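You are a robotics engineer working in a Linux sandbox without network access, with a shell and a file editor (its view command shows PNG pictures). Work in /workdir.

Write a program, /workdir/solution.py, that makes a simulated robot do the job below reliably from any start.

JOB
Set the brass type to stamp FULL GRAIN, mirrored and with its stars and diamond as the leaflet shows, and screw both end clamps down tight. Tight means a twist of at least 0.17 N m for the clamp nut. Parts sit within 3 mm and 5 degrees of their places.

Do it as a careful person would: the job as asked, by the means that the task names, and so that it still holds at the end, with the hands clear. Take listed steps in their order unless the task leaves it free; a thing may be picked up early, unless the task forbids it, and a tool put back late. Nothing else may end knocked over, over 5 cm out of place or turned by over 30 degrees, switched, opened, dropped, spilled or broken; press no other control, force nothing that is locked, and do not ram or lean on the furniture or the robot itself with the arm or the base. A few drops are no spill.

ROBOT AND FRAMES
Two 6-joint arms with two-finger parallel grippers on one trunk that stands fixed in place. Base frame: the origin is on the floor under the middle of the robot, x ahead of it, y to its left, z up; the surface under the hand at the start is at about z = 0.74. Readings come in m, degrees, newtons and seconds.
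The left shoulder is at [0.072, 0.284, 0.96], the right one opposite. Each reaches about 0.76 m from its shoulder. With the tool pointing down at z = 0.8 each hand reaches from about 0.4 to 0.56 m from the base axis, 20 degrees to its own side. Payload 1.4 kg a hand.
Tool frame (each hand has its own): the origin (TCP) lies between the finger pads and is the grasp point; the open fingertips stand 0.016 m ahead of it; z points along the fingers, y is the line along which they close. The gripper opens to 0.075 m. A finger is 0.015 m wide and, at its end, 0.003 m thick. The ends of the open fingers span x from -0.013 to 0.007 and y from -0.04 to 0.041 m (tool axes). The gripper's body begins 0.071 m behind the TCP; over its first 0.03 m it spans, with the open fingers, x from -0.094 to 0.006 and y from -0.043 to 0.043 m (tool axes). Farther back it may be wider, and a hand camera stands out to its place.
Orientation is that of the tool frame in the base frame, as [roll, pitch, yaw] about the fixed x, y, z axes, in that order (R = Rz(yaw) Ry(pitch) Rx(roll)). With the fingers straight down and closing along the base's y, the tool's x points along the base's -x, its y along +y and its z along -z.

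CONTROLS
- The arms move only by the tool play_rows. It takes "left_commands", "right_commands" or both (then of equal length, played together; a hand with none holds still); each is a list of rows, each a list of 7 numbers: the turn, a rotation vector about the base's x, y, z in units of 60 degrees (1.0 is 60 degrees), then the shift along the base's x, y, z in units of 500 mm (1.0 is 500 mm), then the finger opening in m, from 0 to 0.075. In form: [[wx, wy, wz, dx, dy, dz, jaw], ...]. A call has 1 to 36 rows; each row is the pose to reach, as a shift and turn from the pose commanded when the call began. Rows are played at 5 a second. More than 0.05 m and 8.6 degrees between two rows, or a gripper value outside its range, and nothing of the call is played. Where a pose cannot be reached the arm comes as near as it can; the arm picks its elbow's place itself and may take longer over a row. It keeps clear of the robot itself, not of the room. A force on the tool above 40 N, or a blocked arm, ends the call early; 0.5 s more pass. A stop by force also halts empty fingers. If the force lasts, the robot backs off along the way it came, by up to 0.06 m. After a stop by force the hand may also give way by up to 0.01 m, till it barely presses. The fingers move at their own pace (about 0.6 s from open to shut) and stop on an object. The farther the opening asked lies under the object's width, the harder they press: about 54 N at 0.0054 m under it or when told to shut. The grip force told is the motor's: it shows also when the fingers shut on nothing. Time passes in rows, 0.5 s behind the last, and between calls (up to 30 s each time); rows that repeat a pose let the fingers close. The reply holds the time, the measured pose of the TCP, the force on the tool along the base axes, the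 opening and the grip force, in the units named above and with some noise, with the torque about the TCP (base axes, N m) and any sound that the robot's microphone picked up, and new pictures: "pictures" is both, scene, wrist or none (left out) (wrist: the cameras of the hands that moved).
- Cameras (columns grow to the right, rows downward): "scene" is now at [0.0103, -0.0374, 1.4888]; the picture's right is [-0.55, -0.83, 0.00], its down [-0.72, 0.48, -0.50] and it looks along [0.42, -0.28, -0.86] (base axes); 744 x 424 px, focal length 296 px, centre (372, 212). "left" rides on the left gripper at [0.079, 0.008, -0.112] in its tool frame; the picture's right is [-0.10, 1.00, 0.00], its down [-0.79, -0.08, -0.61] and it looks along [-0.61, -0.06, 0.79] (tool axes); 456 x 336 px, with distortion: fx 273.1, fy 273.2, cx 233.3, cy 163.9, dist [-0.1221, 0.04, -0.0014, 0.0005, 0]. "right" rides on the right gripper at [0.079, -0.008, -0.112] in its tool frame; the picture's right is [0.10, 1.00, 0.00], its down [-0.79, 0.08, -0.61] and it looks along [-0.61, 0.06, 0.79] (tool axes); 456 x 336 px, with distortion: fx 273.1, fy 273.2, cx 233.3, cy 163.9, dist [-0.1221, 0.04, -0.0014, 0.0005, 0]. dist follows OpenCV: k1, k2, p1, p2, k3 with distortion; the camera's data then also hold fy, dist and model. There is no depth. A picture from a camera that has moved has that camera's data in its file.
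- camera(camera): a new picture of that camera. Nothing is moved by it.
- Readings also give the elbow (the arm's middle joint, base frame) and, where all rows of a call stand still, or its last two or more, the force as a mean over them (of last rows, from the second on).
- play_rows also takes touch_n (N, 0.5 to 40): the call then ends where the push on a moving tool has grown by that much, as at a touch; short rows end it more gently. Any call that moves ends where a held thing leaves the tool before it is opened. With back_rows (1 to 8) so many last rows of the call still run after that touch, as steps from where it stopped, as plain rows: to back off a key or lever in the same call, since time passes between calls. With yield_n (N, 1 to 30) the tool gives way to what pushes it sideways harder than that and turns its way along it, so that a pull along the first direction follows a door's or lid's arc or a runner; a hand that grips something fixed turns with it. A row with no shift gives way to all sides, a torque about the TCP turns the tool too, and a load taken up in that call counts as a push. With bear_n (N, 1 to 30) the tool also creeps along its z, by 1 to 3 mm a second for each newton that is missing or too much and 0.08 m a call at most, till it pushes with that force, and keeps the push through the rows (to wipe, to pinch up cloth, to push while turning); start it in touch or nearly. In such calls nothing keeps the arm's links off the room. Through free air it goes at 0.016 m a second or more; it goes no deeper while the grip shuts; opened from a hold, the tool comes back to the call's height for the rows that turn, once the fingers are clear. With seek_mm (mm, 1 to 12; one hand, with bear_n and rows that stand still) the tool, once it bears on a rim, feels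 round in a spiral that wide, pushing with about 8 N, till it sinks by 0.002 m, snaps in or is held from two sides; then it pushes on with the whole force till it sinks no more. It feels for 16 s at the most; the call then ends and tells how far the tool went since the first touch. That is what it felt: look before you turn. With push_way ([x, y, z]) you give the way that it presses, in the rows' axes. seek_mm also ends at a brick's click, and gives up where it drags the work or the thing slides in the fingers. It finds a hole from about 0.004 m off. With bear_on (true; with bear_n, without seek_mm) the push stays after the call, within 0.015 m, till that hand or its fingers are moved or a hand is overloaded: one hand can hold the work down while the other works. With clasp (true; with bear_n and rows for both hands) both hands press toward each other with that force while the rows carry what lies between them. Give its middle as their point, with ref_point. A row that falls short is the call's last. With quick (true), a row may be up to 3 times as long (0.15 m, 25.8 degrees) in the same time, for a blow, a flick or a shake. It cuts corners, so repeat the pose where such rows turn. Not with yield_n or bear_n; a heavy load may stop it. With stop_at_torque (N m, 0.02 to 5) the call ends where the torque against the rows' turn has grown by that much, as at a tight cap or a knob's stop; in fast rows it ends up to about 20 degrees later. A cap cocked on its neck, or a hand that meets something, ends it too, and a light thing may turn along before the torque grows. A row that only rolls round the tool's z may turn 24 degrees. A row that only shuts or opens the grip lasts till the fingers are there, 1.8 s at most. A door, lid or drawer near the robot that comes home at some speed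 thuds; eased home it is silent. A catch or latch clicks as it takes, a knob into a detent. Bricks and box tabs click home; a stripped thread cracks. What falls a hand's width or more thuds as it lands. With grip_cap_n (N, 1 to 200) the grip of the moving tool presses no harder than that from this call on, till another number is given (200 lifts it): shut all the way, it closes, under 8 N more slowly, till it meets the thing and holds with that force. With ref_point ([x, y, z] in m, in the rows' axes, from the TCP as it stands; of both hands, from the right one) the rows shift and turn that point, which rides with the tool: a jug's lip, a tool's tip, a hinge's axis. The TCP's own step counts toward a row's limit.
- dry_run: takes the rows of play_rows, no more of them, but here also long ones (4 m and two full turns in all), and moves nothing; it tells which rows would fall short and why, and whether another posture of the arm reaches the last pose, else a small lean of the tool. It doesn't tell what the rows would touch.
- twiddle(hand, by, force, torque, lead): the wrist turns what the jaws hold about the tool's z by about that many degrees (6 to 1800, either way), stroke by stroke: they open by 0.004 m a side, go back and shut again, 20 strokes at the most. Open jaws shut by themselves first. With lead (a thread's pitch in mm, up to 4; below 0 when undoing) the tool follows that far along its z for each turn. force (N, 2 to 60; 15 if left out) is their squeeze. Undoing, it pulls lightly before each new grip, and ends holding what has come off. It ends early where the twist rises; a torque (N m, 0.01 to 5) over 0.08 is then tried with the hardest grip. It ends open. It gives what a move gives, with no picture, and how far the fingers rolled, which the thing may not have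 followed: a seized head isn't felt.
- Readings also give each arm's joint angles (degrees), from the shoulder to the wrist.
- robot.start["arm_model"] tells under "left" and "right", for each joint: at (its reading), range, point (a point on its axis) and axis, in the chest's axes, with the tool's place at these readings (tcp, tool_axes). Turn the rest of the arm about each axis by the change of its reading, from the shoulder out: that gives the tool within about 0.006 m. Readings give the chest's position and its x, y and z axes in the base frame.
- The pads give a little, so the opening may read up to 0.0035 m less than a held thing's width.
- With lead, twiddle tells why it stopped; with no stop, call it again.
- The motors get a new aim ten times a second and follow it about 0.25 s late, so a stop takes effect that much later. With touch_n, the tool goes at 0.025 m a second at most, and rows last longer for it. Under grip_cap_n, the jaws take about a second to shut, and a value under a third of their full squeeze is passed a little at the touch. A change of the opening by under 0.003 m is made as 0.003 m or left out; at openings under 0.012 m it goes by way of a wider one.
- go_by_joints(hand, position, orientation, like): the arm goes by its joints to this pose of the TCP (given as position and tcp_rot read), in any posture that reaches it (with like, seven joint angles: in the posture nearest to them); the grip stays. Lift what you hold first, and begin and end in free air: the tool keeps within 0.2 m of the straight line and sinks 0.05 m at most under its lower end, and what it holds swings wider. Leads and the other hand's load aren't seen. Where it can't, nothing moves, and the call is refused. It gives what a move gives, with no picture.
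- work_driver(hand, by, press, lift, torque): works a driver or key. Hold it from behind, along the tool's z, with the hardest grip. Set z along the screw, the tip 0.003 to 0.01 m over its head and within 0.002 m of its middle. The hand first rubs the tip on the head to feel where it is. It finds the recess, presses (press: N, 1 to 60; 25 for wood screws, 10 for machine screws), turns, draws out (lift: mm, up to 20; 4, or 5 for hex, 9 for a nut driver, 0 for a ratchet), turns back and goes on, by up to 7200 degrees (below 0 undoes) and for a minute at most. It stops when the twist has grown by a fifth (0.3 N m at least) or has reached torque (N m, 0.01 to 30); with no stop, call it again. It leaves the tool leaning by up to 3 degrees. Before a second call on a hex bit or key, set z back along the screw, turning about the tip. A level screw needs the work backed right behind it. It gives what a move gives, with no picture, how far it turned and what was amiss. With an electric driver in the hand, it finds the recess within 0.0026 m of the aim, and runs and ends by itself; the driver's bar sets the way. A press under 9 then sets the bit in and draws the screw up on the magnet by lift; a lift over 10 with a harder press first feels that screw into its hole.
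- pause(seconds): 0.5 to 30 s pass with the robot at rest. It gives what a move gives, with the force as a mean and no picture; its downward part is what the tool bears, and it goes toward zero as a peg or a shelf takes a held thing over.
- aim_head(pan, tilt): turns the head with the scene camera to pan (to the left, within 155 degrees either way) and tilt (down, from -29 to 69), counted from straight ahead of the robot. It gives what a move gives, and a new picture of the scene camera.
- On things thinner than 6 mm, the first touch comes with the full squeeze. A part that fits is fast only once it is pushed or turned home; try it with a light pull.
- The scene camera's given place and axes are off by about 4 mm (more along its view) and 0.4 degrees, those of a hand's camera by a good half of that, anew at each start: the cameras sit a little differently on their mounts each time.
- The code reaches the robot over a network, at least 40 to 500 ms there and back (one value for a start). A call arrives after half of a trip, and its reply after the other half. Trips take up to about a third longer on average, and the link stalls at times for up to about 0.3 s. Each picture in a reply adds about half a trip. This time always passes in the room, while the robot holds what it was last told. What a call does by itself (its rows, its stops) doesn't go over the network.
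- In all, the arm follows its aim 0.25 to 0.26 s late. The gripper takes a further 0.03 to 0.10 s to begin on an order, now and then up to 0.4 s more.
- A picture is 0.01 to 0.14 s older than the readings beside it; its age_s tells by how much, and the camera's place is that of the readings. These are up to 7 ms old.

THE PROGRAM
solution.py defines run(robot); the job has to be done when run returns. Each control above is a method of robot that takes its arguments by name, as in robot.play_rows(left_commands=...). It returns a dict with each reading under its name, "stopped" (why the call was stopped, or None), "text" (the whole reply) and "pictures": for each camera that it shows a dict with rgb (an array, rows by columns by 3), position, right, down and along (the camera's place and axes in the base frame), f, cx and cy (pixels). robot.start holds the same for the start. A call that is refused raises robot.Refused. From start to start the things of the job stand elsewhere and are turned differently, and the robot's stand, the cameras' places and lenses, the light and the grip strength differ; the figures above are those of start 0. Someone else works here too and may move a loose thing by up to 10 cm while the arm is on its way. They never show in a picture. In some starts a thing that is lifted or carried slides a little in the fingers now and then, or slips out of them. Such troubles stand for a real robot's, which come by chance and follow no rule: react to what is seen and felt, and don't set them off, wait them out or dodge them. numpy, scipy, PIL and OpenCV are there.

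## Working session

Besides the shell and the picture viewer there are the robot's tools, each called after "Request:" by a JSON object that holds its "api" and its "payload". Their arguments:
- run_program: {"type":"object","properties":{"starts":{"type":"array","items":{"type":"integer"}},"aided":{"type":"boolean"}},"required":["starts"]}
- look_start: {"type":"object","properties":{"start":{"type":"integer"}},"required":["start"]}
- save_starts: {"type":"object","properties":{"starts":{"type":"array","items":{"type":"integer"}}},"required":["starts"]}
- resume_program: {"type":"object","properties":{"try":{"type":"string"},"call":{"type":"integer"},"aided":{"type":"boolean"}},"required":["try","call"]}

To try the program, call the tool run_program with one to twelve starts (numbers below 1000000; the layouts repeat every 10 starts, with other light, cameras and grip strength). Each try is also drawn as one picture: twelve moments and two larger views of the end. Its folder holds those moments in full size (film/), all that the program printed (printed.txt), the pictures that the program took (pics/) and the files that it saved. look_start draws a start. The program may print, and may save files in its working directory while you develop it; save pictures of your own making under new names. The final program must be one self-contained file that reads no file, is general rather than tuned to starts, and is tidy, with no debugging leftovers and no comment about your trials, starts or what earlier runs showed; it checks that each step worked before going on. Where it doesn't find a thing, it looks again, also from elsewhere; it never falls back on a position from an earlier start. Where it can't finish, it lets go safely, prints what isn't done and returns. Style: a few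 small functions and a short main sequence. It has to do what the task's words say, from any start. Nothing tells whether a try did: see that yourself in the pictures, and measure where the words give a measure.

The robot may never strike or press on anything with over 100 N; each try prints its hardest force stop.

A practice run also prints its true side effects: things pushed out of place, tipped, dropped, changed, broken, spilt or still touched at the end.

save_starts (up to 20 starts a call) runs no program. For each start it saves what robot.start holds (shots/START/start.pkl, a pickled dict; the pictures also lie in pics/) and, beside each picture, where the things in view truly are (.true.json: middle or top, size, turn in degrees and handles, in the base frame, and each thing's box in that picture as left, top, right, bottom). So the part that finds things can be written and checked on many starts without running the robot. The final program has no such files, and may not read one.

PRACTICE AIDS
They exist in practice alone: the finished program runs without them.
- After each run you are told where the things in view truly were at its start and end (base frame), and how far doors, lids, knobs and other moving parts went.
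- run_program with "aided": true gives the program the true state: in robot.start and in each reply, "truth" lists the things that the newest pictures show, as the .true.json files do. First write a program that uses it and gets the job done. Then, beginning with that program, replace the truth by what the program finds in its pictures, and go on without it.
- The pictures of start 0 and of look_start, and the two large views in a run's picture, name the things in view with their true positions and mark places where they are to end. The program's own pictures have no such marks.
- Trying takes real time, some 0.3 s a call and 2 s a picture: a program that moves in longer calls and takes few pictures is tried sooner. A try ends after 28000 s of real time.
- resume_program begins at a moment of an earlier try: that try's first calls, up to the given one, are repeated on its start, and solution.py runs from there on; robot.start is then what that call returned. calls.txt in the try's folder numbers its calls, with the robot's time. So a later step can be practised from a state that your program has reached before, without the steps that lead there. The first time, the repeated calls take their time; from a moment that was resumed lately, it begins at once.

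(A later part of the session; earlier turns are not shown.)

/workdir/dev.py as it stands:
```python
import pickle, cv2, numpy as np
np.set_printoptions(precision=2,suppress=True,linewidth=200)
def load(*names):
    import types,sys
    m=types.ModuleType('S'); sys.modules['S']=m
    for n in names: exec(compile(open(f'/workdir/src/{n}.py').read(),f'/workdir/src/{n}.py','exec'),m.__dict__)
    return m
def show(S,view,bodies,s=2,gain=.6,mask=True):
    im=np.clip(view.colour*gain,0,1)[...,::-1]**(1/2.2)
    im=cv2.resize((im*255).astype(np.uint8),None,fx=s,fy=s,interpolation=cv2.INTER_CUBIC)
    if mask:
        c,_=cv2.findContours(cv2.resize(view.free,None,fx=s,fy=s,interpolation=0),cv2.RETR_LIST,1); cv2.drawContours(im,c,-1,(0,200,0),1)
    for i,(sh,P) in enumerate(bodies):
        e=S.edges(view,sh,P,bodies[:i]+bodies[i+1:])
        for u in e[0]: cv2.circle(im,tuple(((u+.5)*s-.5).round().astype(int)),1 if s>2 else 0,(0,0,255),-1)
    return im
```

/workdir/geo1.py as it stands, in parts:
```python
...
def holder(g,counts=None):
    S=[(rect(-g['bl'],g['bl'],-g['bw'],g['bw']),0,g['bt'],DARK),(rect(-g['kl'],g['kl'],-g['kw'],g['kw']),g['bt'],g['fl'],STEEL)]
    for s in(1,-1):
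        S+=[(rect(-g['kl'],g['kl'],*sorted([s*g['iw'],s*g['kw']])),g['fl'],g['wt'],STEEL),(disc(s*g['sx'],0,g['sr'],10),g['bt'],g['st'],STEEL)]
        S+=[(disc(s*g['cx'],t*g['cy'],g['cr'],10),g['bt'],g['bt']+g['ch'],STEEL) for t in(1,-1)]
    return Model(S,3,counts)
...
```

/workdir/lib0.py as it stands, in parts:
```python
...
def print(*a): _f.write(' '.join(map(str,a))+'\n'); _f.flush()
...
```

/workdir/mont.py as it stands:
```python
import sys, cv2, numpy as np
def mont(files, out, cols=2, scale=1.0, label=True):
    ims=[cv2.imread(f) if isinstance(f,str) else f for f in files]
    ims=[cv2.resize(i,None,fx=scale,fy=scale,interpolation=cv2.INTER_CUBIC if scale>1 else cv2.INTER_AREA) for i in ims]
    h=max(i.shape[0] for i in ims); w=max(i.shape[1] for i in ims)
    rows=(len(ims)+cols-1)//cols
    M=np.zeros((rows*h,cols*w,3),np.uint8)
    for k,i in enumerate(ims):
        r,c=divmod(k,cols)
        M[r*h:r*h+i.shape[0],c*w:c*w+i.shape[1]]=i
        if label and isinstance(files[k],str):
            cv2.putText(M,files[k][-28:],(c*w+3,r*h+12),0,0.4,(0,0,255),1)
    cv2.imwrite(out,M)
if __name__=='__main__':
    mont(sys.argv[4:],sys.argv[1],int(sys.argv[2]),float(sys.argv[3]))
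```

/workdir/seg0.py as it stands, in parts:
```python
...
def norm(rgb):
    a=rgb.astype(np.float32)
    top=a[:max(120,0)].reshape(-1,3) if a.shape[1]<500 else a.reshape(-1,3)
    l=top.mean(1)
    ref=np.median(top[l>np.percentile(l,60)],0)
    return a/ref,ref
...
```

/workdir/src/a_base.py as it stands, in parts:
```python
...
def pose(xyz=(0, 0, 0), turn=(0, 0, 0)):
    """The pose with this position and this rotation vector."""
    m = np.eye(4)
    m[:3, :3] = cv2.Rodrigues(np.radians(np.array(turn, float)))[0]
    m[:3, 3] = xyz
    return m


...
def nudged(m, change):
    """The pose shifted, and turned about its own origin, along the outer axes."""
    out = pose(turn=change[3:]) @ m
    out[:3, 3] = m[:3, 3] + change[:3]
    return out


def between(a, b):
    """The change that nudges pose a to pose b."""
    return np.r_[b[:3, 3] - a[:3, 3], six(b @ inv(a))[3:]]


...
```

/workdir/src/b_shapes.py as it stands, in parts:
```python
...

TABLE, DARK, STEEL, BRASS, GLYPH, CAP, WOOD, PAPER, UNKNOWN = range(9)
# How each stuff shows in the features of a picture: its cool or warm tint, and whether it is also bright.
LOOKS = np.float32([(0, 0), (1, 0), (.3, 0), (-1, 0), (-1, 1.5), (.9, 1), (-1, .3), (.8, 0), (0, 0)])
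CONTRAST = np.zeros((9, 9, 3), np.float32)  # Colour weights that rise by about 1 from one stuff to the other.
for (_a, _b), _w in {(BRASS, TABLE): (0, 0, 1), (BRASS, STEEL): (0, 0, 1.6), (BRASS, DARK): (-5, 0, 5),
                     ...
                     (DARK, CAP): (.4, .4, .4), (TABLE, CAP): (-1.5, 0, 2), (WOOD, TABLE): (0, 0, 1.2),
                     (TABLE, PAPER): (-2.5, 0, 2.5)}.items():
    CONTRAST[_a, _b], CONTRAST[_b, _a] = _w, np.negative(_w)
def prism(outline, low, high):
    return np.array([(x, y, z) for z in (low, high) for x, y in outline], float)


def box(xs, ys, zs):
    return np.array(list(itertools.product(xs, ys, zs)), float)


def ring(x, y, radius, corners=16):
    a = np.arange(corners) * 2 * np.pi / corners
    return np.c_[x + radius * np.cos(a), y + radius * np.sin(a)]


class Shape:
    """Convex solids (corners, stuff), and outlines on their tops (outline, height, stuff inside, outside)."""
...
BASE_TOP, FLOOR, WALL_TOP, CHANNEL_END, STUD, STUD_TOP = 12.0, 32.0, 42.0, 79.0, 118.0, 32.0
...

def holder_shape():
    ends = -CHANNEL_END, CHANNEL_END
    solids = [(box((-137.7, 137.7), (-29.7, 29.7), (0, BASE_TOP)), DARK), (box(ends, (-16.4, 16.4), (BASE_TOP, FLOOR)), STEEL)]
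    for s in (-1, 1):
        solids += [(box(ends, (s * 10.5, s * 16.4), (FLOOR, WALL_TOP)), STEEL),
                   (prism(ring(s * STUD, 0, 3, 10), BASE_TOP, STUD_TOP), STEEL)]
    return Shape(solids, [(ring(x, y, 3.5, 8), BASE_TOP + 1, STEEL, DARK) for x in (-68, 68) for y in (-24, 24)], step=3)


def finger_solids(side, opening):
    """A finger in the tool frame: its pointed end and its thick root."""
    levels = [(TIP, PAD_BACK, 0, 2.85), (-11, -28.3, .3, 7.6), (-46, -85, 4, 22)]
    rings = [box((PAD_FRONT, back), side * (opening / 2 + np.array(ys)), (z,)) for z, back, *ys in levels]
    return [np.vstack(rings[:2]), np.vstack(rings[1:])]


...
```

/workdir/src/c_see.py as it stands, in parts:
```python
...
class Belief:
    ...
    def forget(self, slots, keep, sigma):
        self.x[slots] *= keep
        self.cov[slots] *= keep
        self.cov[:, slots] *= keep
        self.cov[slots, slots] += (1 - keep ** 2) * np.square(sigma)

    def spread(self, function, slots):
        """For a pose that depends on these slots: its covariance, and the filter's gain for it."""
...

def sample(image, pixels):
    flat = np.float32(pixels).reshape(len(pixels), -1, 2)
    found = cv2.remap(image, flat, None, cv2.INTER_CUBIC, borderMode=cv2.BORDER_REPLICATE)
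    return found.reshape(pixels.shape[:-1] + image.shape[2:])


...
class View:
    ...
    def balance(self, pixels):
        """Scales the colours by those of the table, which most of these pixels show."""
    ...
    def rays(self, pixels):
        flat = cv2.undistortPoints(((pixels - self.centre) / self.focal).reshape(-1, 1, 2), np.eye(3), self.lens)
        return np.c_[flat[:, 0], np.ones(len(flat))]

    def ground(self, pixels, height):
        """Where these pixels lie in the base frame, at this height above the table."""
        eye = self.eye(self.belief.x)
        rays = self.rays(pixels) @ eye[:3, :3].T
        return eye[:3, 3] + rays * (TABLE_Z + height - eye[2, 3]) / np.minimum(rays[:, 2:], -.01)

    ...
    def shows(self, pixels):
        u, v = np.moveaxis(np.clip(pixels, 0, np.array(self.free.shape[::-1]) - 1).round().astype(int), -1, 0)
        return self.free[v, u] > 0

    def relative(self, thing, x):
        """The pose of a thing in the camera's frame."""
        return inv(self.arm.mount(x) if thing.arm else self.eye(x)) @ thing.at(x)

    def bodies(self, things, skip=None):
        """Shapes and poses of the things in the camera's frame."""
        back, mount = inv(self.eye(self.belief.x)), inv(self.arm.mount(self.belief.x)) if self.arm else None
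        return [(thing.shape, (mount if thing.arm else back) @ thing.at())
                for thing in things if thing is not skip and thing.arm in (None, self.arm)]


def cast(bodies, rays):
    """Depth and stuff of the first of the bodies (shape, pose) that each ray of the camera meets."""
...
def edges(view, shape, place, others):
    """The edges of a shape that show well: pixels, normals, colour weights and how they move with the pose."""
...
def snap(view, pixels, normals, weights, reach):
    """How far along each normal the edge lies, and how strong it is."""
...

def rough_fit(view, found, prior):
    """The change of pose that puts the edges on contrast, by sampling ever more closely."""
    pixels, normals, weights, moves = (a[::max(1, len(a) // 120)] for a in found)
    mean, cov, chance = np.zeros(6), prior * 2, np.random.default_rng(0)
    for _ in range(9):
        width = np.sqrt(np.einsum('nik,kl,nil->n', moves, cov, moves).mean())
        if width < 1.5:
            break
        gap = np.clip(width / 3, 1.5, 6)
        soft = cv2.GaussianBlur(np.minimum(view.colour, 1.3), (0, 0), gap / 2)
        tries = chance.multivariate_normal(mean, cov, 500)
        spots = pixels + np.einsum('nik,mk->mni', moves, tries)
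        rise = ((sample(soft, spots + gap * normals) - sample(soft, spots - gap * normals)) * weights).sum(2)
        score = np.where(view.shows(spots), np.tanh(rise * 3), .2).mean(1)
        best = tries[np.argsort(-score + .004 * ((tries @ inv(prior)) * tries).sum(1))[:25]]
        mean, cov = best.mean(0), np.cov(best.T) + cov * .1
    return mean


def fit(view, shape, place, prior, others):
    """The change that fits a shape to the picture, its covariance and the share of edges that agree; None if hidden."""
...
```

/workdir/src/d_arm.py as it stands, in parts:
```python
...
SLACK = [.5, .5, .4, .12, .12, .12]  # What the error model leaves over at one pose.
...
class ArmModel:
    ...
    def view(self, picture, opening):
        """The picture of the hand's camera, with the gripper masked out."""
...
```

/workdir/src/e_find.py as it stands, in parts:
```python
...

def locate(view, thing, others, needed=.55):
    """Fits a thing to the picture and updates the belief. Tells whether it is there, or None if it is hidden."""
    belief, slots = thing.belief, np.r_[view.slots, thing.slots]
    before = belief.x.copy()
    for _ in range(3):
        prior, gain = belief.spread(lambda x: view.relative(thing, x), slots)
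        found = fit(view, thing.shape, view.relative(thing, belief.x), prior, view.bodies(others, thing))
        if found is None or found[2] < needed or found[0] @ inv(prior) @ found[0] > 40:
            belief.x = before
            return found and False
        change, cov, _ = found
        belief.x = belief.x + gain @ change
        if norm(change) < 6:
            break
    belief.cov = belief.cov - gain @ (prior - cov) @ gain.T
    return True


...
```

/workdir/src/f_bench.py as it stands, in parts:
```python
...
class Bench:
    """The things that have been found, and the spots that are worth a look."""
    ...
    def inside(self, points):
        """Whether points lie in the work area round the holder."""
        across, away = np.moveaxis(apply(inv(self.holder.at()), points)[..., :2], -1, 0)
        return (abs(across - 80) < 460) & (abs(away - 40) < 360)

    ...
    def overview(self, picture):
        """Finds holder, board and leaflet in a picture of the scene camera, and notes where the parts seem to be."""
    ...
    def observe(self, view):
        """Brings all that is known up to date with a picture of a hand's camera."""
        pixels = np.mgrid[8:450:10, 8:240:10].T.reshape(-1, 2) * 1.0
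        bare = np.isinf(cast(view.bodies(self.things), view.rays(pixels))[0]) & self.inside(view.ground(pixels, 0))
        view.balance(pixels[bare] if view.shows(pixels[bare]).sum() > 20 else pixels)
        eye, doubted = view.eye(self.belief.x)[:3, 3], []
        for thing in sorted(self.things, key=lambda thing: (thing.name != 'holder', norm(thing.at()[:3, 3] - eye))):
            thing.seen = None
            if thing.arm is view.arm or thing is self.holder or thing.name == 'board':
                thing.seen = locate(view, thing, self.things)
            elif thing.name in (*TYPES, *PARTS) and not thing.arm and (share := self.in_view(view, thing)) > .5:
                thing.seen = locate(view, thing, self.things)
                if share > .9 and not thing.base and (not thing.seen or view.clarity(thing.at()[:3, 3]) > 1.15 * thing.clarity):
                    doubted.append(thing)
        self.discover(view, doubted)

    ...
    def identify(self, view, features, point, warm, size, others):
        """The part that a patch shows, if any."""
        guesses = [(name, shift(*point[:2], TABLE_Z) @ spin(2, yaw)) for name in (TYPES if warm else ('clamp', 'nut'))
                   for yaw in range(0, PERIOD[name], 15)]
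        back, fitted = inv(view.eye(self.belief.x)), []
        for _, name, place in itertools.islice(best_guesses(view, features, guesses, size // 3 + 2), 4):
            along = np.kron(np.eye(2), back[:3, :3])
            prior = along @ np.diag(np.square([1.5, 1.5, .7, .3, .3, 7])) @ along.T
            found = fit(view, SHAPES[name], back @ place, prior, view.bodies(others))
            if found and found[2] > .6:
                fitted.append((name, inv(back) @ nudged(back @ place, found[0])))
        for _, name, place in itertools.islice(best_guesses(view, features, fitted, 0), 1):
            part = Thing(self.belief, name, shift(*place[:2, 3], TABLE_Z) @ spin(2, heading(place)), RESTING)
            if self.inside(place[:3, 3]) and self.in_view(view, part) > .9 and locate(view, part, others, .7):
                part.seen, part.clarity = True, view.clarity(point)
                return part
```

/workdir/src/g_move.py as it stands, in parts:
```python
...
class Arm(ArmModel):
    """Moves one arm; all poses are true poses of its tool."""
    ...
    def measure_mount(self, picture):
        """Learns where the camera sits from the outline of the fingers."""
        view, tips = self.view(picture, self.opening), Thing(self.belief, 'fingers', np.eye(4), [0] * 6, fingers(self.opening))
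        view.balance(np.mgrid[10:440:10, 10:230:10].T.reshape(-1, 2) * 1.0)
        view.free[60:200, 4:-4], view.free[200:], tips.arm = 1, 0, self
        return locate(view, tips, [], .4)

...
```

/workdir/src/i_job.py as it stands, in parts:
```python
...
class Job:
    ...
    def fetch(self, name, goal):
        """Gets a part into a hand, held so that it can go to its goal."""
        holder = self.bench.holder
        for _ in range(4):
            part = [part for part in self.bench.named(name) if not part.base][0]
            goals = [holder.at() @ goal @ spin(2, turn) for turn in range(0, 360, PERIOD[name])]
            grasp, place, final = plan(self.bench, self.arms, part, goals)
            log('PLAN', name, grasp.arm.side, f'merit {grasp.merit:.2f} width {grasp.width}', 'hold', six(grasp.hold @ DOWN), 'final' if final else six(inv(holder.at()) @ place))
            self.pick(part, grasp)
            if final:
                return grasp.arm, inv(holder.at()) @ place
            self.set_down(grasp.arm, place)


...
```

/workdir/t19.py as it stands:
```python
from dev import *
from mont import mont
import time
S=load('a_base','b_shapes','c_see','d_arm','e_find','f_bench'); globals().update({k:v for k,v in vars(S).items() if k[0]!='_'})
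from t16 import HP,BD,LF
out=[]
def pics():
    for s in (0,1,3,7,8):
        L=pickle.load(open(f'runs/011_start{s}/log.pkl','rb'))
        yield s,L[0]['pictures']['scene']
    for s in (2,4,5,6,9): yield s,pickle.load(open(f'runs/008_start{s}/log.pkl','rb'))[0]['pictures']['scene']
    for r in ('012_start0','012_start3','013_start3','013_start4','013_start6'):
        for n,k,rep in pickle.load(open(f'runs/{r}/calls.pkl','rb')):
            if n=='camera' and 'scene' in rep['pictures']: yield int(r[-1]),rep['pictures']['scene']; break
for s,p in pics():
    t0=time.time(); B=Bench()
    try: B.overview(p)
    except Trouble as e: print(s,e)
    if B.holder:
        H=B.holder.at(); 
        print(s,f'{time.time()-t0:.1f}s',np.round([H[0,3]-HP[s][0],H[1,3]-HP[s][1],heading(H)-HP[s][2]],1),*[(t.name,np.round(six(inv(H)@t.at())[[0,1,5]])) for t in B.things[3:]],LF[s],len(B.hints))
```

View /workdir/v/a.png

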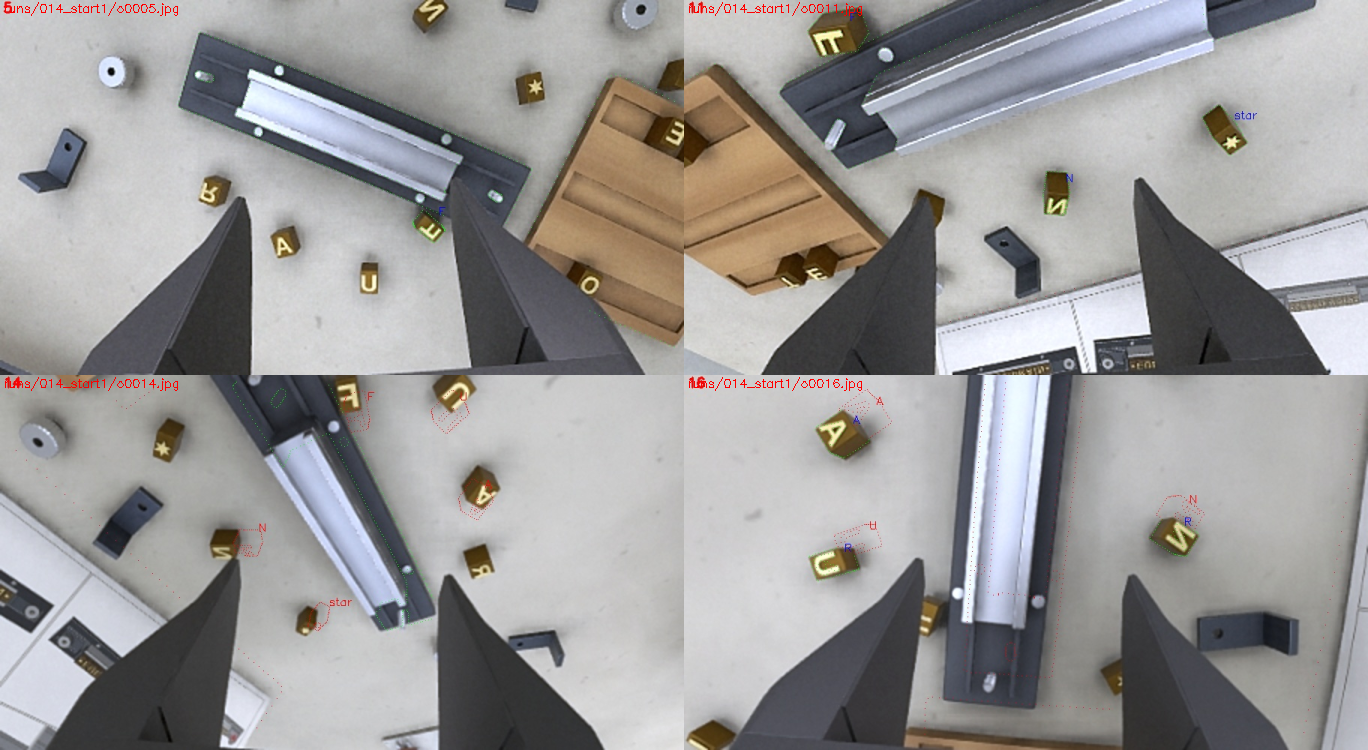

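```bash
cd /workdir && cat > t20.py <<'EOF'
# first-look robustness: holder fit from an uncalibrated arm on many recorded pictures
from dev import *
import time,sys,glob
from multiprocessing import Pool
cv2.setNumThreads(1)
S=load('a_base','b_shapes','c_see','d_arm','e_find','f_bench','g_move'); globals().update({k:v for k,v in vars(S).items() if k[0]!='_'})
def one(run):
    C=pickle.load(open(f'runs/{run}/calls.pkl','rb')); o=[]
    scene=[r['pictures']['scene'] for n,k,r in C if n=='camera' and 'scene' in r['pictures']][0]
    B0=Bench(); 
    class R: start=C[0][2]
    arms={h:Arm(R,B0,h) for h in('right','left')}
    for a in arms.values(): a.measure_mount(R.start['pictures'][a.side])
    B0.overview(scene); x0,c0=B0.belief.x.copy(),B0.belief.cov.copy()
    for i,(n,k,r) in enumerate(C):
        if n=='camera' and k['camera']!='scene' and i<22:
            a=arms[k['camera']]; B0.belief.x,B0.belief.cov=x0.copy(),c0.copy()
            v=a.view(r['pictures'][a.side],75)
            pixels = np.mgrid[8:450:10, 8:240:10].T.reshape(-1, 2) * 1.0
            bare = np.isinf(cast(v.bodies(B0.things), v.rays(pixels))[0]) & B0.inside(v.ground(pixels, 0))
            v.balance(pixels[bare])
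            th=B0.holder; prior,gain=B0.belief.spread(lambda x:v.relative(th,x),np.r_[v.slots,th.slots])
            res=[]
            for seed in range(6):
                S.SEED=seed
                f=fit(v,th.shape,v.relative(th,x0),prior,v.bodies(B0.things,th))
                if f: res.append(f'{f[2]:.2f}/{f[0]@inv(prior)@f[0]:.0f}/{norm(f[0][:3]):.0f}')
            o.append(f'{run} {i} {a.side[0]} '+' '.join(res))
    return '\n'.join(o)
if __name__=='__main__':
    for r in Pool(2).imap(one,sys.argv[1:]): print(r,flush=True)
EOF
sed -i 's/np.random.default_rng(0)/np.random.default_rng(globals().get("SEED",0))/' src/c_see.py; time python3 t20.py 014_start1 013_start6 013_start4 012_start0 012_start3
```

```text
014_start1 5 l 0.98/2/9 0.98/2/9 0.98/2/9 0.98/2/9 0.98/2/9 0.98/2/9
014_start1 7 l 0.99/1/10 0.99/1/10 0.99/1/10 0.99/1/10 0.99/1/10 0.99/1/10
014_start1 9 l 0.84/2/9 0.60/2/17 0.84/2/9 0.84/2/9 0.84/2/9 0.84/2/9
014_start1 11 l 0.82/1/8 0.81/1/8 0.82/1/8 0.82/1/8 0.82/1/8 0.82/1/8
014_start1 14 r 0.68/8/39 0.62/5/34 0.68/8/38 0.62/4/32 0.62/4/32 0.61/4/32
014_start1 16 r 0.97/1/11 0.97/1/11 0.97/1/11 0.97/1/11 0.97/1/11 0.97/1/11
014_start1 18 r 0.86/0/9 0.86/0/9 0.86/0/9 0.86/0/9 0.86/0/9 0.86/0/9
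014_start1 20 r 0.85/0/10 0.85/0/10 0.84/0/10 0.84/0/10 0.85/0/10 0.85/0/10
013_start6 5 l 0.84/1/16 0.84/1/16 0.85/1/16 0.84/1/16 0.85/1/16 0.84/1/16
013_start6 7 l 0.97/2/18 0.97/2/18 0.97/2/18 0.97/2/18 0.97/2/18 0.97/2/18
013_start6 9 l 0.91/1/15 0.91/1/15 0.91/1/15 0.91/1/15 0.91/1/15 0.91/1/15
013_start6 11 l 0.91/2/11 0.91/2/11 0.92/2/11 0.91/2/11 0.83/1/15 0.86/2/11
013_start6 14 r 0.85/3/19 0.85/3/19 0.85/3/19 0.85/3/19 0.85/3/19 0.85/3/19
013_start6 16 r 0.92/5/16 0.92/5/16 0.92/5/16 0.92/5/16 0.92/5/16 0.92/5/16
013_start6 18 r 0.72/2/17 0.70/1/17 0.70/1/17 0.72/2/17 0.70/1/17 0.69/1/18
013_start6 20 r 0.77/2/17 0.77/2/17 0.77/2/17 0.77/2/17 0.77/2/17 0.77/2/17
013_start4 5 l 0.92/1/11 0.92/1/11 0.92/1/11 0.92/1/11 0.92/1/11 0.92/1/11
013_start4 7 l 0.92/1/12 0.92/1/12 0.92/1/12 0.92/1/12 0.92/1/12 0.92/1/12
013_start4 9 l 0.86/0/13 0.86/0/13 0.86/0/13 0.86/0/13 0.86/0/13 0.86/0/13
013_start4 12 r 0.86/1/5 0.86/1/5 0.86/1/5 0.86/1/5 0.86/1/5 0.86/1/5
013_start4 14 r 0.97/1/8 0.97/1/8 0.97/1/8 0.97/1/8 0.97/1/8 0.97/1/8
013_start4 16 r 0.98/1/8 0.98/1/8 0.98/1/8 0.98/1/8 0.98/1/8 0.98/1/8
013_start4 18 r 0.93/1/3 0.93/1/3 0.93/1/3 0.93/1/3 0.93/1/3 0.93/1/3
013_start4 20 r 
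012_start0 5 l 0.95/1/28 0.95/1/28 0.95/1/28 0.95/1/28 0.95/1/28 0.95/1/28
012_start0 7 l 0.84/1/26 0.87/2/27 0.84/1/26 0.81/1/25 0.89/1/28 0.87/2/27
012_start0 9 l 0.91/1/26 0.91/1/26 0.91/1/26 0.91/1/26 0.91/1/26 0.91/1/26
012_start0 11 l 0.90/1/29 0.90/1/29 0.90/1/29 0.39/8/31 0.78/1/31 0.90/1/29
012_start0 14 r 0.85/1/18 0.84/1/18 0.85/1/18 0.84/1/18 0.84/1/18 0.85/1/18
012_start0 16 r 0.86/3/16 0.86/3/16 0.86/3/16 0.86/3/16 0.86/3/16 0.86/3/16
012_start0 18 r 0.88/3/15 0.88/3/15 0.88/3/15 0.88/3/15 0.88/3/15 0.88/3/15
012_start0 20 r 0.31/2/17 0.78/2/7 0.47/2/24 0.51/1/16 0.78/1/7 0.48/2/23
012_start3 5 l 0.82/2/13 0.82/2/13 0.82/2/13 0.82/2/13 0.82/2/13 0.82/2/13
012_start3 7 l 0.92/3/7 0.92/3/7 0.92/3/7 0.92/3/7 0.92/3/7 0.92/3/7
012_start3 9 l 0.84/6/11 0.84/6/11 0.84/6/11 0.84/6/11 0.84/6/11 0.84/6/11
012_start3 11 l 0.30/8/53 0.32/7/54 0.38/10/61 0.35/10/51 0.39/8/62 0.29/9/55
012_start3 14 r 0.84/1/8 0.83/0/8 0.84/1/8 0.82/0/8 0.84/1/8 0.84/1/8
012_start3 16 r 0.89/1/5 0.89/1/5 0.89/1/5 0.89/1/5 0.89/1/5 0.89/1/5
012_start3 18 r 0.87/1/7 0.86/1/7 0.86/1/7 0.86/1/7 0.86/1/7 0.86/1/7
012_start3 20 r 0.07/7/50 0.07/7/50 0.16/11/56 0.09/7/50 0.16/9/54 0.07/5/47
real	0m22.377s
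user	0m38.727s
sys	0m0.389s
```

```bash
cd /workdir && python3 - <<'EOF'
p='src/c_see.py'; s=open(p).read()
old=s[s.index('def rough_fit'):]
new='''def rough_fit(view, found, prior, boldness):
    """The change of pose that puts the edges on contrast, by sampling ever more closely."""
    pixels, normals, weights, moves = (a[::max(1, len(a) // 120)] for a in found)
    mean, cov, chance = np.zeros(6), prior * boldness, np.random.default_rng(globals().get("SEED",0))
    for _ in range(9):
        width = np.sqrt(np.einsum('nik,kl,nil->n', moves, cov, moves).mean())
        if width < 1.5:
            break
        gap = np.clip(width / 3, 1.5, 6)
        soft = cv2.GaussianBlur(np.minimum(view.colour, 1.3), (0, 0), gap / 2)
        tries = chance.multivariate_normal(mean, cov, 500)
        spots = pixels + np.einsum('nik,mk->mni', moves, tries)
        rise = ((sample(soft, spots + gap * normals) - sample(soft, spots - gap * normals)) * weights).sum(2)
        score = np.where(view.shows(spots), np.tanh(rise * 3), .2).mean(1)
        best = tries[np.argsort(-score + .004 * ((tries @ inv(prior)) * tries).sum(1))[:25]]
        mean, cov = best.mean(0), np.cov(best.T) + cov * .1
    return mean


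def fine_fit(view, shape, place, prior, others, change):
    """Draws the edges of a shape to those of the picture, beginning with a change of its pose."""
    stiff = np.pad(inv(prior), (0, 1))
    stiff[6, 6] = 0.3 ** -2  # The last unknown is how far light spills over dark edges.
    for reach in (4, 2.5, 2):
        pixels, normals, weights, moves = edges(view, shape, nudged(place, change), others)
        if len(pixels) < 10:
            return Fit(0, change, prior)
        offset, strength = snap(view, pixels, normals, weights, reach)
        slope = np.c_[np.einsum('nik,ni->nk', moves, normals), np.sign(weights.sum(1))]
        wanted, miss = offset + slope[:, :6] @ change, offset
        for scale in (reach / 2, reach / 3, reach / 4, reach / 4):
            trust = np.clip(strength / .05 - .5, 0, 1) / (1 + (miss / scale) ** 2) / (.12 * max(1, len(miss) / 30))
            cov = inv(stiff + (slope.T * trust) @ slope)
            solved = cov @ (slope.T * trust) @ wanted
            miss = wanted - slope @ solved
        change = solved[:6]
    return Fit(np.mean((strength > .04) & (abs(miss) < 1)) - change @ inv(prior) @ change / 150, change, cov[:6, :6])


def fit(view, shape, place, prior, others):
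    """The best fit of a shape to the picture; None if it is hidden."""
    found, fits = edges(view, shape, place, others), []
    if len(found[0]) < 10:
        return None
    for boldness in 1, .2, 2.5, .5, 0:
        start = rough_fit(view, found, prior, boldness)
        fits.append(fine_fit(view, shape, place, prior, others, start))
        if fits[-1].share > .85 or not start.any() and boldness >= 1:
            break
    return max(fits, key=lambda one: one.share)
'''
s=s.replace(old,new)
s=s.replace('''def sample(image, pixels):''','''Fit = namedtuple('Fit', 'share change cov')  # The share of edges that agree, less a toll for a great change.


def sample(image, pixels):''')
open(p,'w').write(s)
p='src/e_find.py'; s=open(p).read()
s=s.replace("found[2] < needed or found[0] @ inv(prior) @ found[0] > 40:","found.share < needed:").replace("change, cov, _ = found","_, change, cov = found").replace("needed=.55","needed=.52")
open(p,'w').write(s)
p='src/f_bench.py'; s=open(p).read()
s=s.replace("found[2] > .6","found.share > .58").replace("nudged(back @ place, found[0])","nudged(back @ place, found.change)")
s=s.replace('''        eye, doubted = view.eye''','''        if not view.arm.calibrated:
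            self.holder.seen = locate(view, self.holder, self.things, .72)
            return
        eye, doubted = view.eye''')
open(p,'w').write(s)
p='t20.py'; s=open(p).read()
s=s.replace("f'{f[2]:.2f}/{f[0]@inv(prior)@f[0]:.0f}/{norm(f[0][:3]):.0f}'","f'{f[0]:.2f}/{norm(f[1][:3]):.0f}'").replace("range(6)","range(4)")
open(p,'w').write(s)
EOF
time python3 t20.py 014_start1 013_start6 013_start4 012_start0 012_start3 | awk '{split($4,a,"/");split($5,b,"/");split($6,c,"/");split($7,d,"/"); if(a[1]<.8||b[1]<.8||c[1]<.8||d[1]<.8)print}'
```

```text
014_start1 14 r 0.62/39 0.63/39 0.59/32 0.62/38
013_start6 18 r 0.70/17 0.71/17 0.69/17 0.69/17
013_start6 20 r 0.76/17 0.76/17 0.76/17 0.76/17
013_start4 20 r 
012_start0 20 r 0.78/7 0.77/7 0.77/7 0.78/7
real	0m25.150s
user	0m44.450s
sys	0m0.304s
```

```bash
cd /workdir && cat > t21.py <<'EOF'
from t20 import *
from mont import mont
C=pickle.load(open('runs/014_start1/calls.pkl','rb'))
scene=[r['pictures']['scene'] for n,k,r in C if n=='camera' and 'scene' in r['pictures']][0]
B=Bench()
class R: start=C[0][2]
a=Arm(R,B,'right'); a.measure_mount(R.start['pictures']['right']); B.overview(scene); out=[]
for i in (16,18,20,14):
    v=a.view(C[i][2]['pictures']['right'],75); B.belief.forget(a.slack_slots,0,SLACK)
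    P0=v.relative(B.holder,B.belief.x)
    B.observe(v); th=B.holder
    prior,gain=B.belief.spread(lambda x:v.relative(th,x),np.r_[v.slots,th.slots])
    print(i,th.seen,between(P0,v.relative(th,B.belief.x)),fit(v,th.shape,v.relative(th,B.belief.x),prior,[])[0])
    out.append(show(S,v,v.bodies([th]),2,mask=False)[:500])
mont(out[2:],'v/a.png',2,.8)
EOF
python3 t21.py
```

```text
16 True [  2.42  -3.46 -10.59   1.51   1.87  -0.67] 0.9673908635782531
18 True [-0.3  -0.7  -0.56  0.18 -0.19 -0.77] 0.8568510207947165
20 True [-0.51  0.82 -0.44 -0.   -0.26 -0.45] 0.8355563993552193
14 False [ 0.  0.  0. -0. -0.  0.] 0.6205411049415671
```

View /workdir/v/a.png

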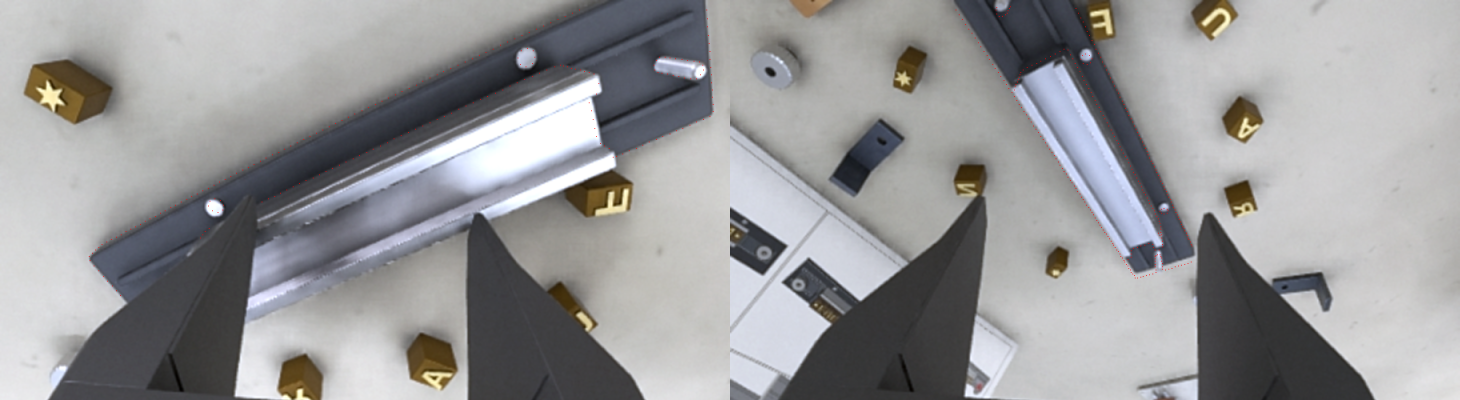

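```bash
cd /workdir && python3 - <<'EOF'
p='src/b_shapes.py'; s=open(p).read()
s=s.replace("TABLE, DARK, STEEL, BRASS, GLYPH, CAP, WOOD, PAPER, UNKNOWN = range(9)","TABLE, DARK, STEEL, FLANK, BRASS, GLYPH, CAP, WOOD, PAPER, UNKNOWN = range(10)")
s=s.replace("(1, 0), (.3, 0), (-1, 0)","(1, 0), (.3, 0), (.4, 0), (-1, 0)").replace("np.zeros((9, 9, 3)","np.zeros((10, 10, 3)")
s=s.replace("(TABLE, PAPER): (-2.5, 0, 2.5)}","(TABLE, PAPER): (-2.5, 0, 2.5), (FLANK, STEEL): (.6, .6, .6), (BRASS, FLANK): (-3, 0, 4)}")
old=s[s.index('def holder_shape'):s.index('def finger_solids')]
new='''def holder_shape():
    ends = -CHANNEL_END, CHANNEL_END
    solids = [(box((-137.7, 137.7), (-29.7, 29.7), (0, BASE_TOP)), DARK), (box(ends, (-16.4, 16.4), (BASE_TOP, FLOOR - .1)), FLANK),
              (box(ends, (-10.5, 10.5), (FLOOR - .2, FLOOR)), STEEL)]
    marks = [(ring(x, y, 3.5, 8), BASE_TOP + 1, STEEL, DARK) for x in (-68, 68) for y in (-24, 24)]
    for s in (-1, 1):
        wall = box(ends, (s * 10.5, s * 16.4), (FLOOR, WALL_TOP))
        solids += [(wall, FLANK), (prism(ring(s * STUD, 0, 3, 10), BASE_TOP, STUD_TOP), STEEL)]
        marks.append((wall[[0, 2, 6, 4], :2], WALL_TOP, STEEL, -1))
    return Shape(solids, marks, step=3)


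'''
s=s.replace(old,new); open(p,'w').write(s)
EOF
time python3 t20.py 014_start1 013_start6 013_start4 012_start0 012_start3 | awk '{printf "%s %s %s %s %s| ", $2,$4,$5,$6,$7; if(NR%2==0)print ""}'; python3 t21.py; python3 t19.py | cut -c1-130 | tail -5
```

```text
5 0.87/10 0.87/10 0.87/10 0.87/10| 7 0.90/10 0.90/10 0.90/10 0.90/10| 
9 0.69/9 0.67/9 0.68/8 0.67/9| 11 0.59/7 0.59/7 0.73/8 0.60/8| 
14 0.84/11 0.73/11 0.73/11 0.73/11| 16 0.96/11 0.96/11 0.96/11 0.96/11| 
18 0.69/9 0.69/9 0.67/9 0.69/9| 20 0.70/6 0.58/8 0.60/8 0.56/4| 
5 0.82/17 0.82/17 0.82/17 0.82/17| 7 0.82/17 0.82/17 0.82/17 0.82/17| 
9 0.70/13 0.68/13 0.70/13 0.69/13| 11 0.81/12 0.76/12 0.81/12 0.81/12| 
14 0.89/19 0.89/19 0.89/19 0.89/19| 16 0.83/17 0.83/17 0.83/17 0.83/17| 
18 0.61/15 0.58/15 0.61/15 0.59/15| 20 0.58/24 0.59/24 0.59/24 0.59/24| 
5 0.80/14 0.80/14 0.80/14 0.80/14| 7 0.70/12 0.66/14 0.66/14 0.66/14| 
9 0.63/30 0.63/30 0.63/30 0.64/28| 12 0.91/8 0.91/8 0.91/8 0.91/8| 
14 0.94/9 0.94/9 0.94/9 0.94/9| 16 0.81/10 0.81/10 0.81/10 0.81/10| 
18 0.67/10 0.74/13 0.71/13 0.67/10| 20    | 
5 0.79/25 0.78/25 0.79/25 0.79/25| 7 0.84/28 0.86/28 0.83/28 0.85/28| 
9 0.95/27 0.95/27 0.95/27 0.95/27| 11 0.92/30 0.93/30 0.92/30 0.92/30| 
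14 0.76/21 0.76/21 0.76/21 0.76/21| 16 0.70/15 0.70/15 0.70/15 0.70/15| 
18 0.94/15 0.94/15 0.94/15 0.94/15| 20 0.47/11 0.49/11 0.47/11 0.48/11| 
5 0.78/14 0.78/14 0.78/14 0.78/14| 7 0.92/6 0.92/6 0.92/6 0.92/6| 
9 0.88/11 0.88/11 0.88/11 0.88/11| 11 0.43/19 0.44/19 0.49/20 0.43/19| 
14 0.96/12 0.96/12 0.96/12 0.96/12| 16 0.93/6 0.93/6 0.93/6 0.93/6| 
18 0.93/7 0.93/7 0.93/7 0.93/7| 20 0.88/12 0.87/12 0.87/12 0.87/12| 
16 True [ 4.11 -3.43 -9.74  1.6   2.08 -0.63] 0.9636857775322555
18 False [ 0.  0.  0.  0. -0. -0.] 0.6262390871168015
20 False [ 0.  0.  0.  0. -0.  0.] 0.664440065713792
14 False [ 0.  0.  0.  0. -0.  0.] 0.7097882317305784
0 1.4s [ 6.2 -0.8  0.4] ('board', array([245.,  30.,  -0.])) ('leaflet', array([ 15., 241.,  -1.])) (17, 240, -1) 22
3 1.0s [3.7 2.8 0. ] ('board', array([245.,  30.,   0.])) ('leaflet', array([-43., 254.,   1.])) (-43, 254, 0.6) 16
3 1.1s [3.5 2.8 0. ] ('board', array([245.,  30.,   0.])) ('leaflet', array([-43., 253.,   1.])) (-43, 254, 0.6) 16
4 1.3s [3.6 1.3 0.2] ('board', array([257.,  10.,   2.])) ('leaflet', array([-70., 234.,   3.])) (-68, 234, 3) 14
6 1.1s [ 2.8  2.3 -0.1] ('board', array([245.,  30.,   0.])) ('leaflet', array([  5., 217.,  -2.])) (6, 217, -1.5) 15
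real	0m35.746s
user	1m6.245s
sys	0m0.327s
```

View /workdir/v/a.png

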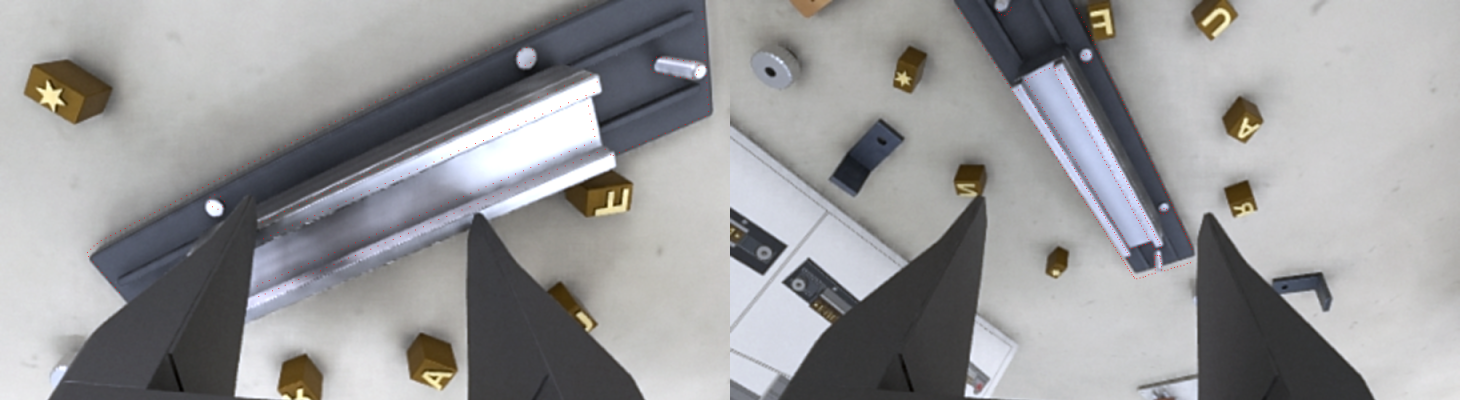

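```bash
cd /workdir && python3 - <<'EOF'
p='src/b_shapes.py'; s=open(p).read()
s=s.replace("TABLE, DARK, STEEL, FLANK, BRASS, GLYPH, CAP, WOOD, PAPER, UNKNOWN = range(10)","TABLE, DARK, STEEL, BRASS, GLYPH, CAP, WOOD, PAPER, UNKNOWN = range(9)")
s=s.replace("(1, 0), (.3, 0), (.4, 0), (-1, 0)","(1, 0), (.3, 0), (-1, 0)").replace("np.zeros((10, 10, 3)","np.zeros((9, 9, 3)")
s=s.replace(", (FLANK, STEEL): (.6, .6, .6), (BRASS, FLANK): (-3, 0, 4)}","}")
old=s[s.index('def holder_shape'):s.index('def finger_solids')]
new='''def holder_shape():
    ends = -CHANNEL_END, CHANNEL_END
    solids = [(box((-137.7, 137.7), (-29.7, 29.7), (0, BASE_TOP)), DARK), (box(ends, (-16.4, 16.4), (BASE_TOP, FLOOR - .1)), UNKNOWN),
              (box(ends, (-10.5, 10.5), (FLOOR - .2, FLOOR)), STEEL)]
    for s in (-1, 1):
        solids += [(box(ends, (s * 10.5, s * 16.4), (FLOOR, WALL_TOP)), STEEL),
                   (prism(ring(s * STUD, 0, 3, 10), BASE_TOP, STUD_TOP), STEEL)]
    return Shape(solids, [(ring(x, y, 3.5, 8), BASE_TOP + 1, STEEL, DARK) for x in (-68, 68) for y in (-24, 24)], step=3)


'''
s=s.replace(old,new); open(p,'w').write(s)
EOF
time python3 t20.py 014_start1 013_start6 013_start4 012_start0 012_start3 | awk '{printf "%s %s %s %s %s| ", $2,$4,$5,$6,$7; if(NR%2==0)print ""}'; python3 t21.py; python3 t19.py | cut -c1-130 | tail -5
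```

```text
5 0.96/9 0.96/9 0.97/9 0.96/9| 7 0.98/10 0.98/10 0.98/10 0.98/10| 
9 0.70/8 0.69/8 0.69/8 0.69/8| 11 0.85/9 0.85/9 0.86/9 0.85/9| 
14 0.64/35 0.64/35 0.64/35 0.64/35| 16 0.96/11 0.96/11 0.96/11 0.96/11| 
18 0.85/9 0.85/9 0.85/9 0.85/9| 20 0.83/10 0.83/10 0.83/10 0.83/10| 
5 0.91/16 0.91/16 0.91/16 0.91/16| 7 0.95/18 0.95/18 0.95/18 0.95/18| 
9 0.88/16 0.88/16 0.88/16 0.88/16| 11 0.86/11 0.87/11 0.87/11 0.87/11| 
14 0.91/18 0.91/18 0.91/18 0.91/18| 16 0.93/16 0.93/16 0.93/16 0.93/16| 
18 0.79/17 0.78/17 0.88/15 0.88/15| 20 0.84/16 0.84/16 0.84/16 0.73/17| 
5 0.91/13 0.91/13 0.91/13 0.91/13| 7 0.92/14 0.92/14 0.92/14 0.92/14| 
9 0.92/14 0.92/14 0.92/14 0.92/14| 12 0.98/7 0.98/7 0.98/7 0.98/7| 
14 0.96/9 0.96/9 0.96/9 0.96/9| 16 0.97/10 0.97/10 0.97/10 0.97/10| 
18 0.91/7 0.91/7 0.91/7 0.91/7| 20    | 
5 0.94/28 0.94/28 0.94/28 0.94/28| 7 0.97/26 0.98/26 0.99/26 0.85/25| 
9 0.92/26 0.91/26 0.91/26 0.91/26| 11 0.91/28 0.91/28 0.91/28 0.91/28| 
14 0.91/21 0.91/21 0.91/21 0.91/21| 16 0.89/17 0.89/17 0.89/17 0.89/17| 
18 0.89/15 0.89/15 0.89/15 0.89/15| 20 0.88/10 0.88/10 0.88/10 0.88/10| 
5 0.93/13 0.93/13 0.93/13 0.93/13| 7 0.89/6 0.89/6 0.89/6 0.89/6| 
9 0.82/11 0.82/11 0.82/11 0.82/11| 11 0.90/10 0.90/10 0.90/10 0.90/10| 
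14 0.89/8 0.89/8 0.89/8 0.89/8| 16 0.89/5 0.89/5 0.89/5 0.89/5| 
18 0.88/6 0.88/6 0.88/6 0.85/6| 20 0.83/9 0.84/8 0.83/9 0.83/9| 
16 True [  2.9   -3.16 -10.52   1.54   1.88  -0.65] 0.9675087416165689
18 True [-0.37 -0.57 -0.57  0.22 -0.12 -0.76] 0.8476661267171096
20 True [-0.55  0.88 -0.43  0.05 -0.32 -0.46] 0.8284091381126936
14 False [ 0.  0.  0.  0.  0. -0.] 0.6353131692828925
0 1.5s [ 6.4 -3.   0.4] ('board', array([245.,  30.,  -0.])) ('leaflet', array([ 15., 241.,  -1.])) (17, 240, -1) 22
3 1.3s [3.3 2.4 0.1] ('board', array([245.,  30.,   0.])) ('leaflet', array([-43., 254.,   1.])) (-43, 254, 0.6) 16
3 1.3s [2.9 3.4 0.1] ('board', array([245.,  30.,   0.])) ('leaflet', array([-43., 254.,   1.])) (-43, 254, 0.6) 16
4 1.4s [3.5 0.8 0.2] ('board', array([257.,  10.,   2.])) ('leaflet', array([-70., 234.,   3.])) (-68, 234, 3) 14
6 1.2s [ 2.5  2.1 -0.1] ('board', array([245.,  30.,   0.])) ('leaflet', array([  5., 217.,  -2.])) (6, 217, -1.5) 15
real	0m20.467s
user	0m36.320s
sys	0m0.424s
```

```bash
cd /workdir && python3 - <<'EOF'
p='src/b_shapes.py'; s=open(p).read()
s=s.replace("TABLE, DARK, STEEL, BRASS, GLYPH, CAP, WOOD, PAPER, UNKNOWN = range(9)","TABLE, DARK, STEEL, FLANK, BRASS, GLYPH, CAP, WOOD, PAPER, UNKNOWN = range(10)")
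s=s.replace("(1, 0), (.3, 0), (-1, 0)","(1, 0), (.3, 0), (.4, 0), (-1, 0)").replace("np.zeros((9, 9, 3)","np.zeros((10, 10, 3)")
s=s.replace("(TABLE, PAPER): (-2.5, 0, 2.5)}","(TABLE, PAPER): (-2.5, 0, 2.5), (BRASS, FLANK): (-2, 0, 3)}")
old=s[s.index('def holder_shape'):s.index('def finger_solids')]
new='''def holder_shape():
    solids = [(box((-137.7, 137.7), (-29.7, 29.7), (0, BASE_TOP)), DARK)]
    for ys, top in ((-10.5, 10.5), FLOOR), ((-16.4, -10.5), WALL_TOP), ((10.5, 16.4), WALL_TOP):
        solids += [(box((-CHANNEL_END, CHANNEL_END), ys, zs), stuff)
                   for zs, stuff in (((BASE_TOP, top - .2), FLANK), ((top - .2, top), STEEL))]
    solids += [(prism(ring(x, 0, 3, 10), BASE_TOP, STUD_TOP), STEEL) for x in (-STUD, STUD)]
    return Shape(solids, [(ring(x, y, 3.5, 8), BASE_TOP + 1, STEEL, DARK) for x in (-68, 68) for y in (-24, 24)], step=3)


'''
s=s.replace(old,new); open(p,'w').write(s)
EOF
time python3 t20.py 014_start1 013_start6 013_start4 012_start0 012_start3 | awk '{printf "%s %s %s %s %s| ", $2,$4,$5,$6,$7; if(NR%2==0)print ""}'; python3 t21.py; python3 t19.py | cut -c1-130 | tail -5
```

```text
5 0.97/9 0.97/9 0.97/9 0.97/9| 7 0.99/10 0.99/10 0.99/10 0.99/10| 
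9 0.74/8 0.74/8 0.74/8 0.74/8| 11 0.88/9 0.88/9 0.88/9 0.88/9| 
14 0.64/38 0.64/38 0.64/38 0.64/38| 16 0.96/11 0.96/11 0.96/11 0.96/11| 
18 0.86/9 0.86/9 0.86/9 0.86/9| 20 0.83/10 0.83/10 0.83/10 0.84/10| 
5 0.94/16 0.94/16 0.94/16 0.94/16| 7 0.96/18 0.96/18 0.96/18 0.96/18| 
9 0.88/16 0.88/16 0.88/16 0.88/16| 11 0.81/12 0.88/11 0.88/11 0.88/11| 
14 0.93/18 0.93/18 0.93/18 0.93/18| 16 0.92/17 0.92/17 0.92/17 0.92/17| 
18 0.88/16 0.88/16 0.88/16 0.78/17| 20 0.84/16 0.84/16 0.84/16 0.84/16| 
5 0.91/12 0.91/12 0.91/12 0.91/12| 7 0.93/14 0.93/14 0.93/14 0.93/14| 
9 0.92/14 0.92/14 0.92/14 0.92/14| 12 0.97/8 0.97/8 0.97/8 0.97/8| 
14 0.97/9 0.97/9 0.97/9 0.97/9| 16 0.98/10 0.98/10 0.98/10 0.98/10| 
18 0.93/7 0.93/7 0.93/7 0.93/7| 20    | 
5 0.97/27 0.97/28 0.97/27 0.97/27| 7 0.99/26 0.99/26 0.99/26 0.99/26| 
9 0.91/26 0.91/26 0.91/26 0.91/26| 11 0.92/28 0.92/28 0.92/28 0.92/28| 
14 0.90/20 0.90/20 0.90/20 0.90/20| 16 0.90/17 0.89/17 0.89/17 0.89/17| 
18 0.89/15 0.89/15 0.89/15 0.89/15| 20 0.88/9 0.88/9 0.88/9 0.88/9| 
5 0.95/13 0.95/13 0.95/13 0.95/13| 7 0.89/5 0.89/5 0.89/5 0.89/5| 
9 0.82/11 0.82/11 0.82/11 0.82/11| 11 0.88/11 0.88/11 0.88/11 0.88/11| 
14 0.90/8 0.90/8 0.90/8 0.90/8| 16 0.89/6 0.89/6 0.89/6 0.89/6| 
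18 0.85/7 0.85/7 0.88/7 0.85/7| 20 0.84/8 0.81/8 0.82/8 0.78/11| 
16 True [  2.38  -3.48 -10.61   1.54   1.89  -0.67] 0.9746364091444132
18 True [-0.46 -0.6  -0.59  0.26 -0.09 -0.76] 0.8589035116260267
20 True [-0.55  0.92 -0.34  0.12 -0.38 -0.48] 0.824237960731901
14 False [ 0.  0.  0.  0.  0. -0.] 0.6598165046096379
0 1.4s [ 6.1 -2.5  0.4] ('board', array([245.,  30.,  -0.])) ('leaflet', array([ 15., 241.,  -1.])) (17, 240, -1) 22
3 1.2s [3.1 3.7 0.1] ('board', array([245.,  30.,   0.])) ('leaflet', array([-43., 254.,   1.])) (-43, 254, 0.6) 16
3 1.1s [2.9 3.7 0.1] ('board', array([245.,  31.,   0.])) ('leaflet', array([-43., 254.,   1.])) (-43, 254, 0.6) 16
4 1.4s [3.3 0.5 0.2] ('board', array([257.,  10.,   2.])) ('leaflet', array([-70., 234.,   3.])) (-68, 234, 3) 14
6 1.2s [ 2.5  2.1 -0.1] ('board', array([245.,  30.,   0.])) ('leaflet', array([  5., 217.,  -2.])) (6, 217, -1.5) 15
real	0m19.699s
user	0m34.220s
sys	0m0.368s
```

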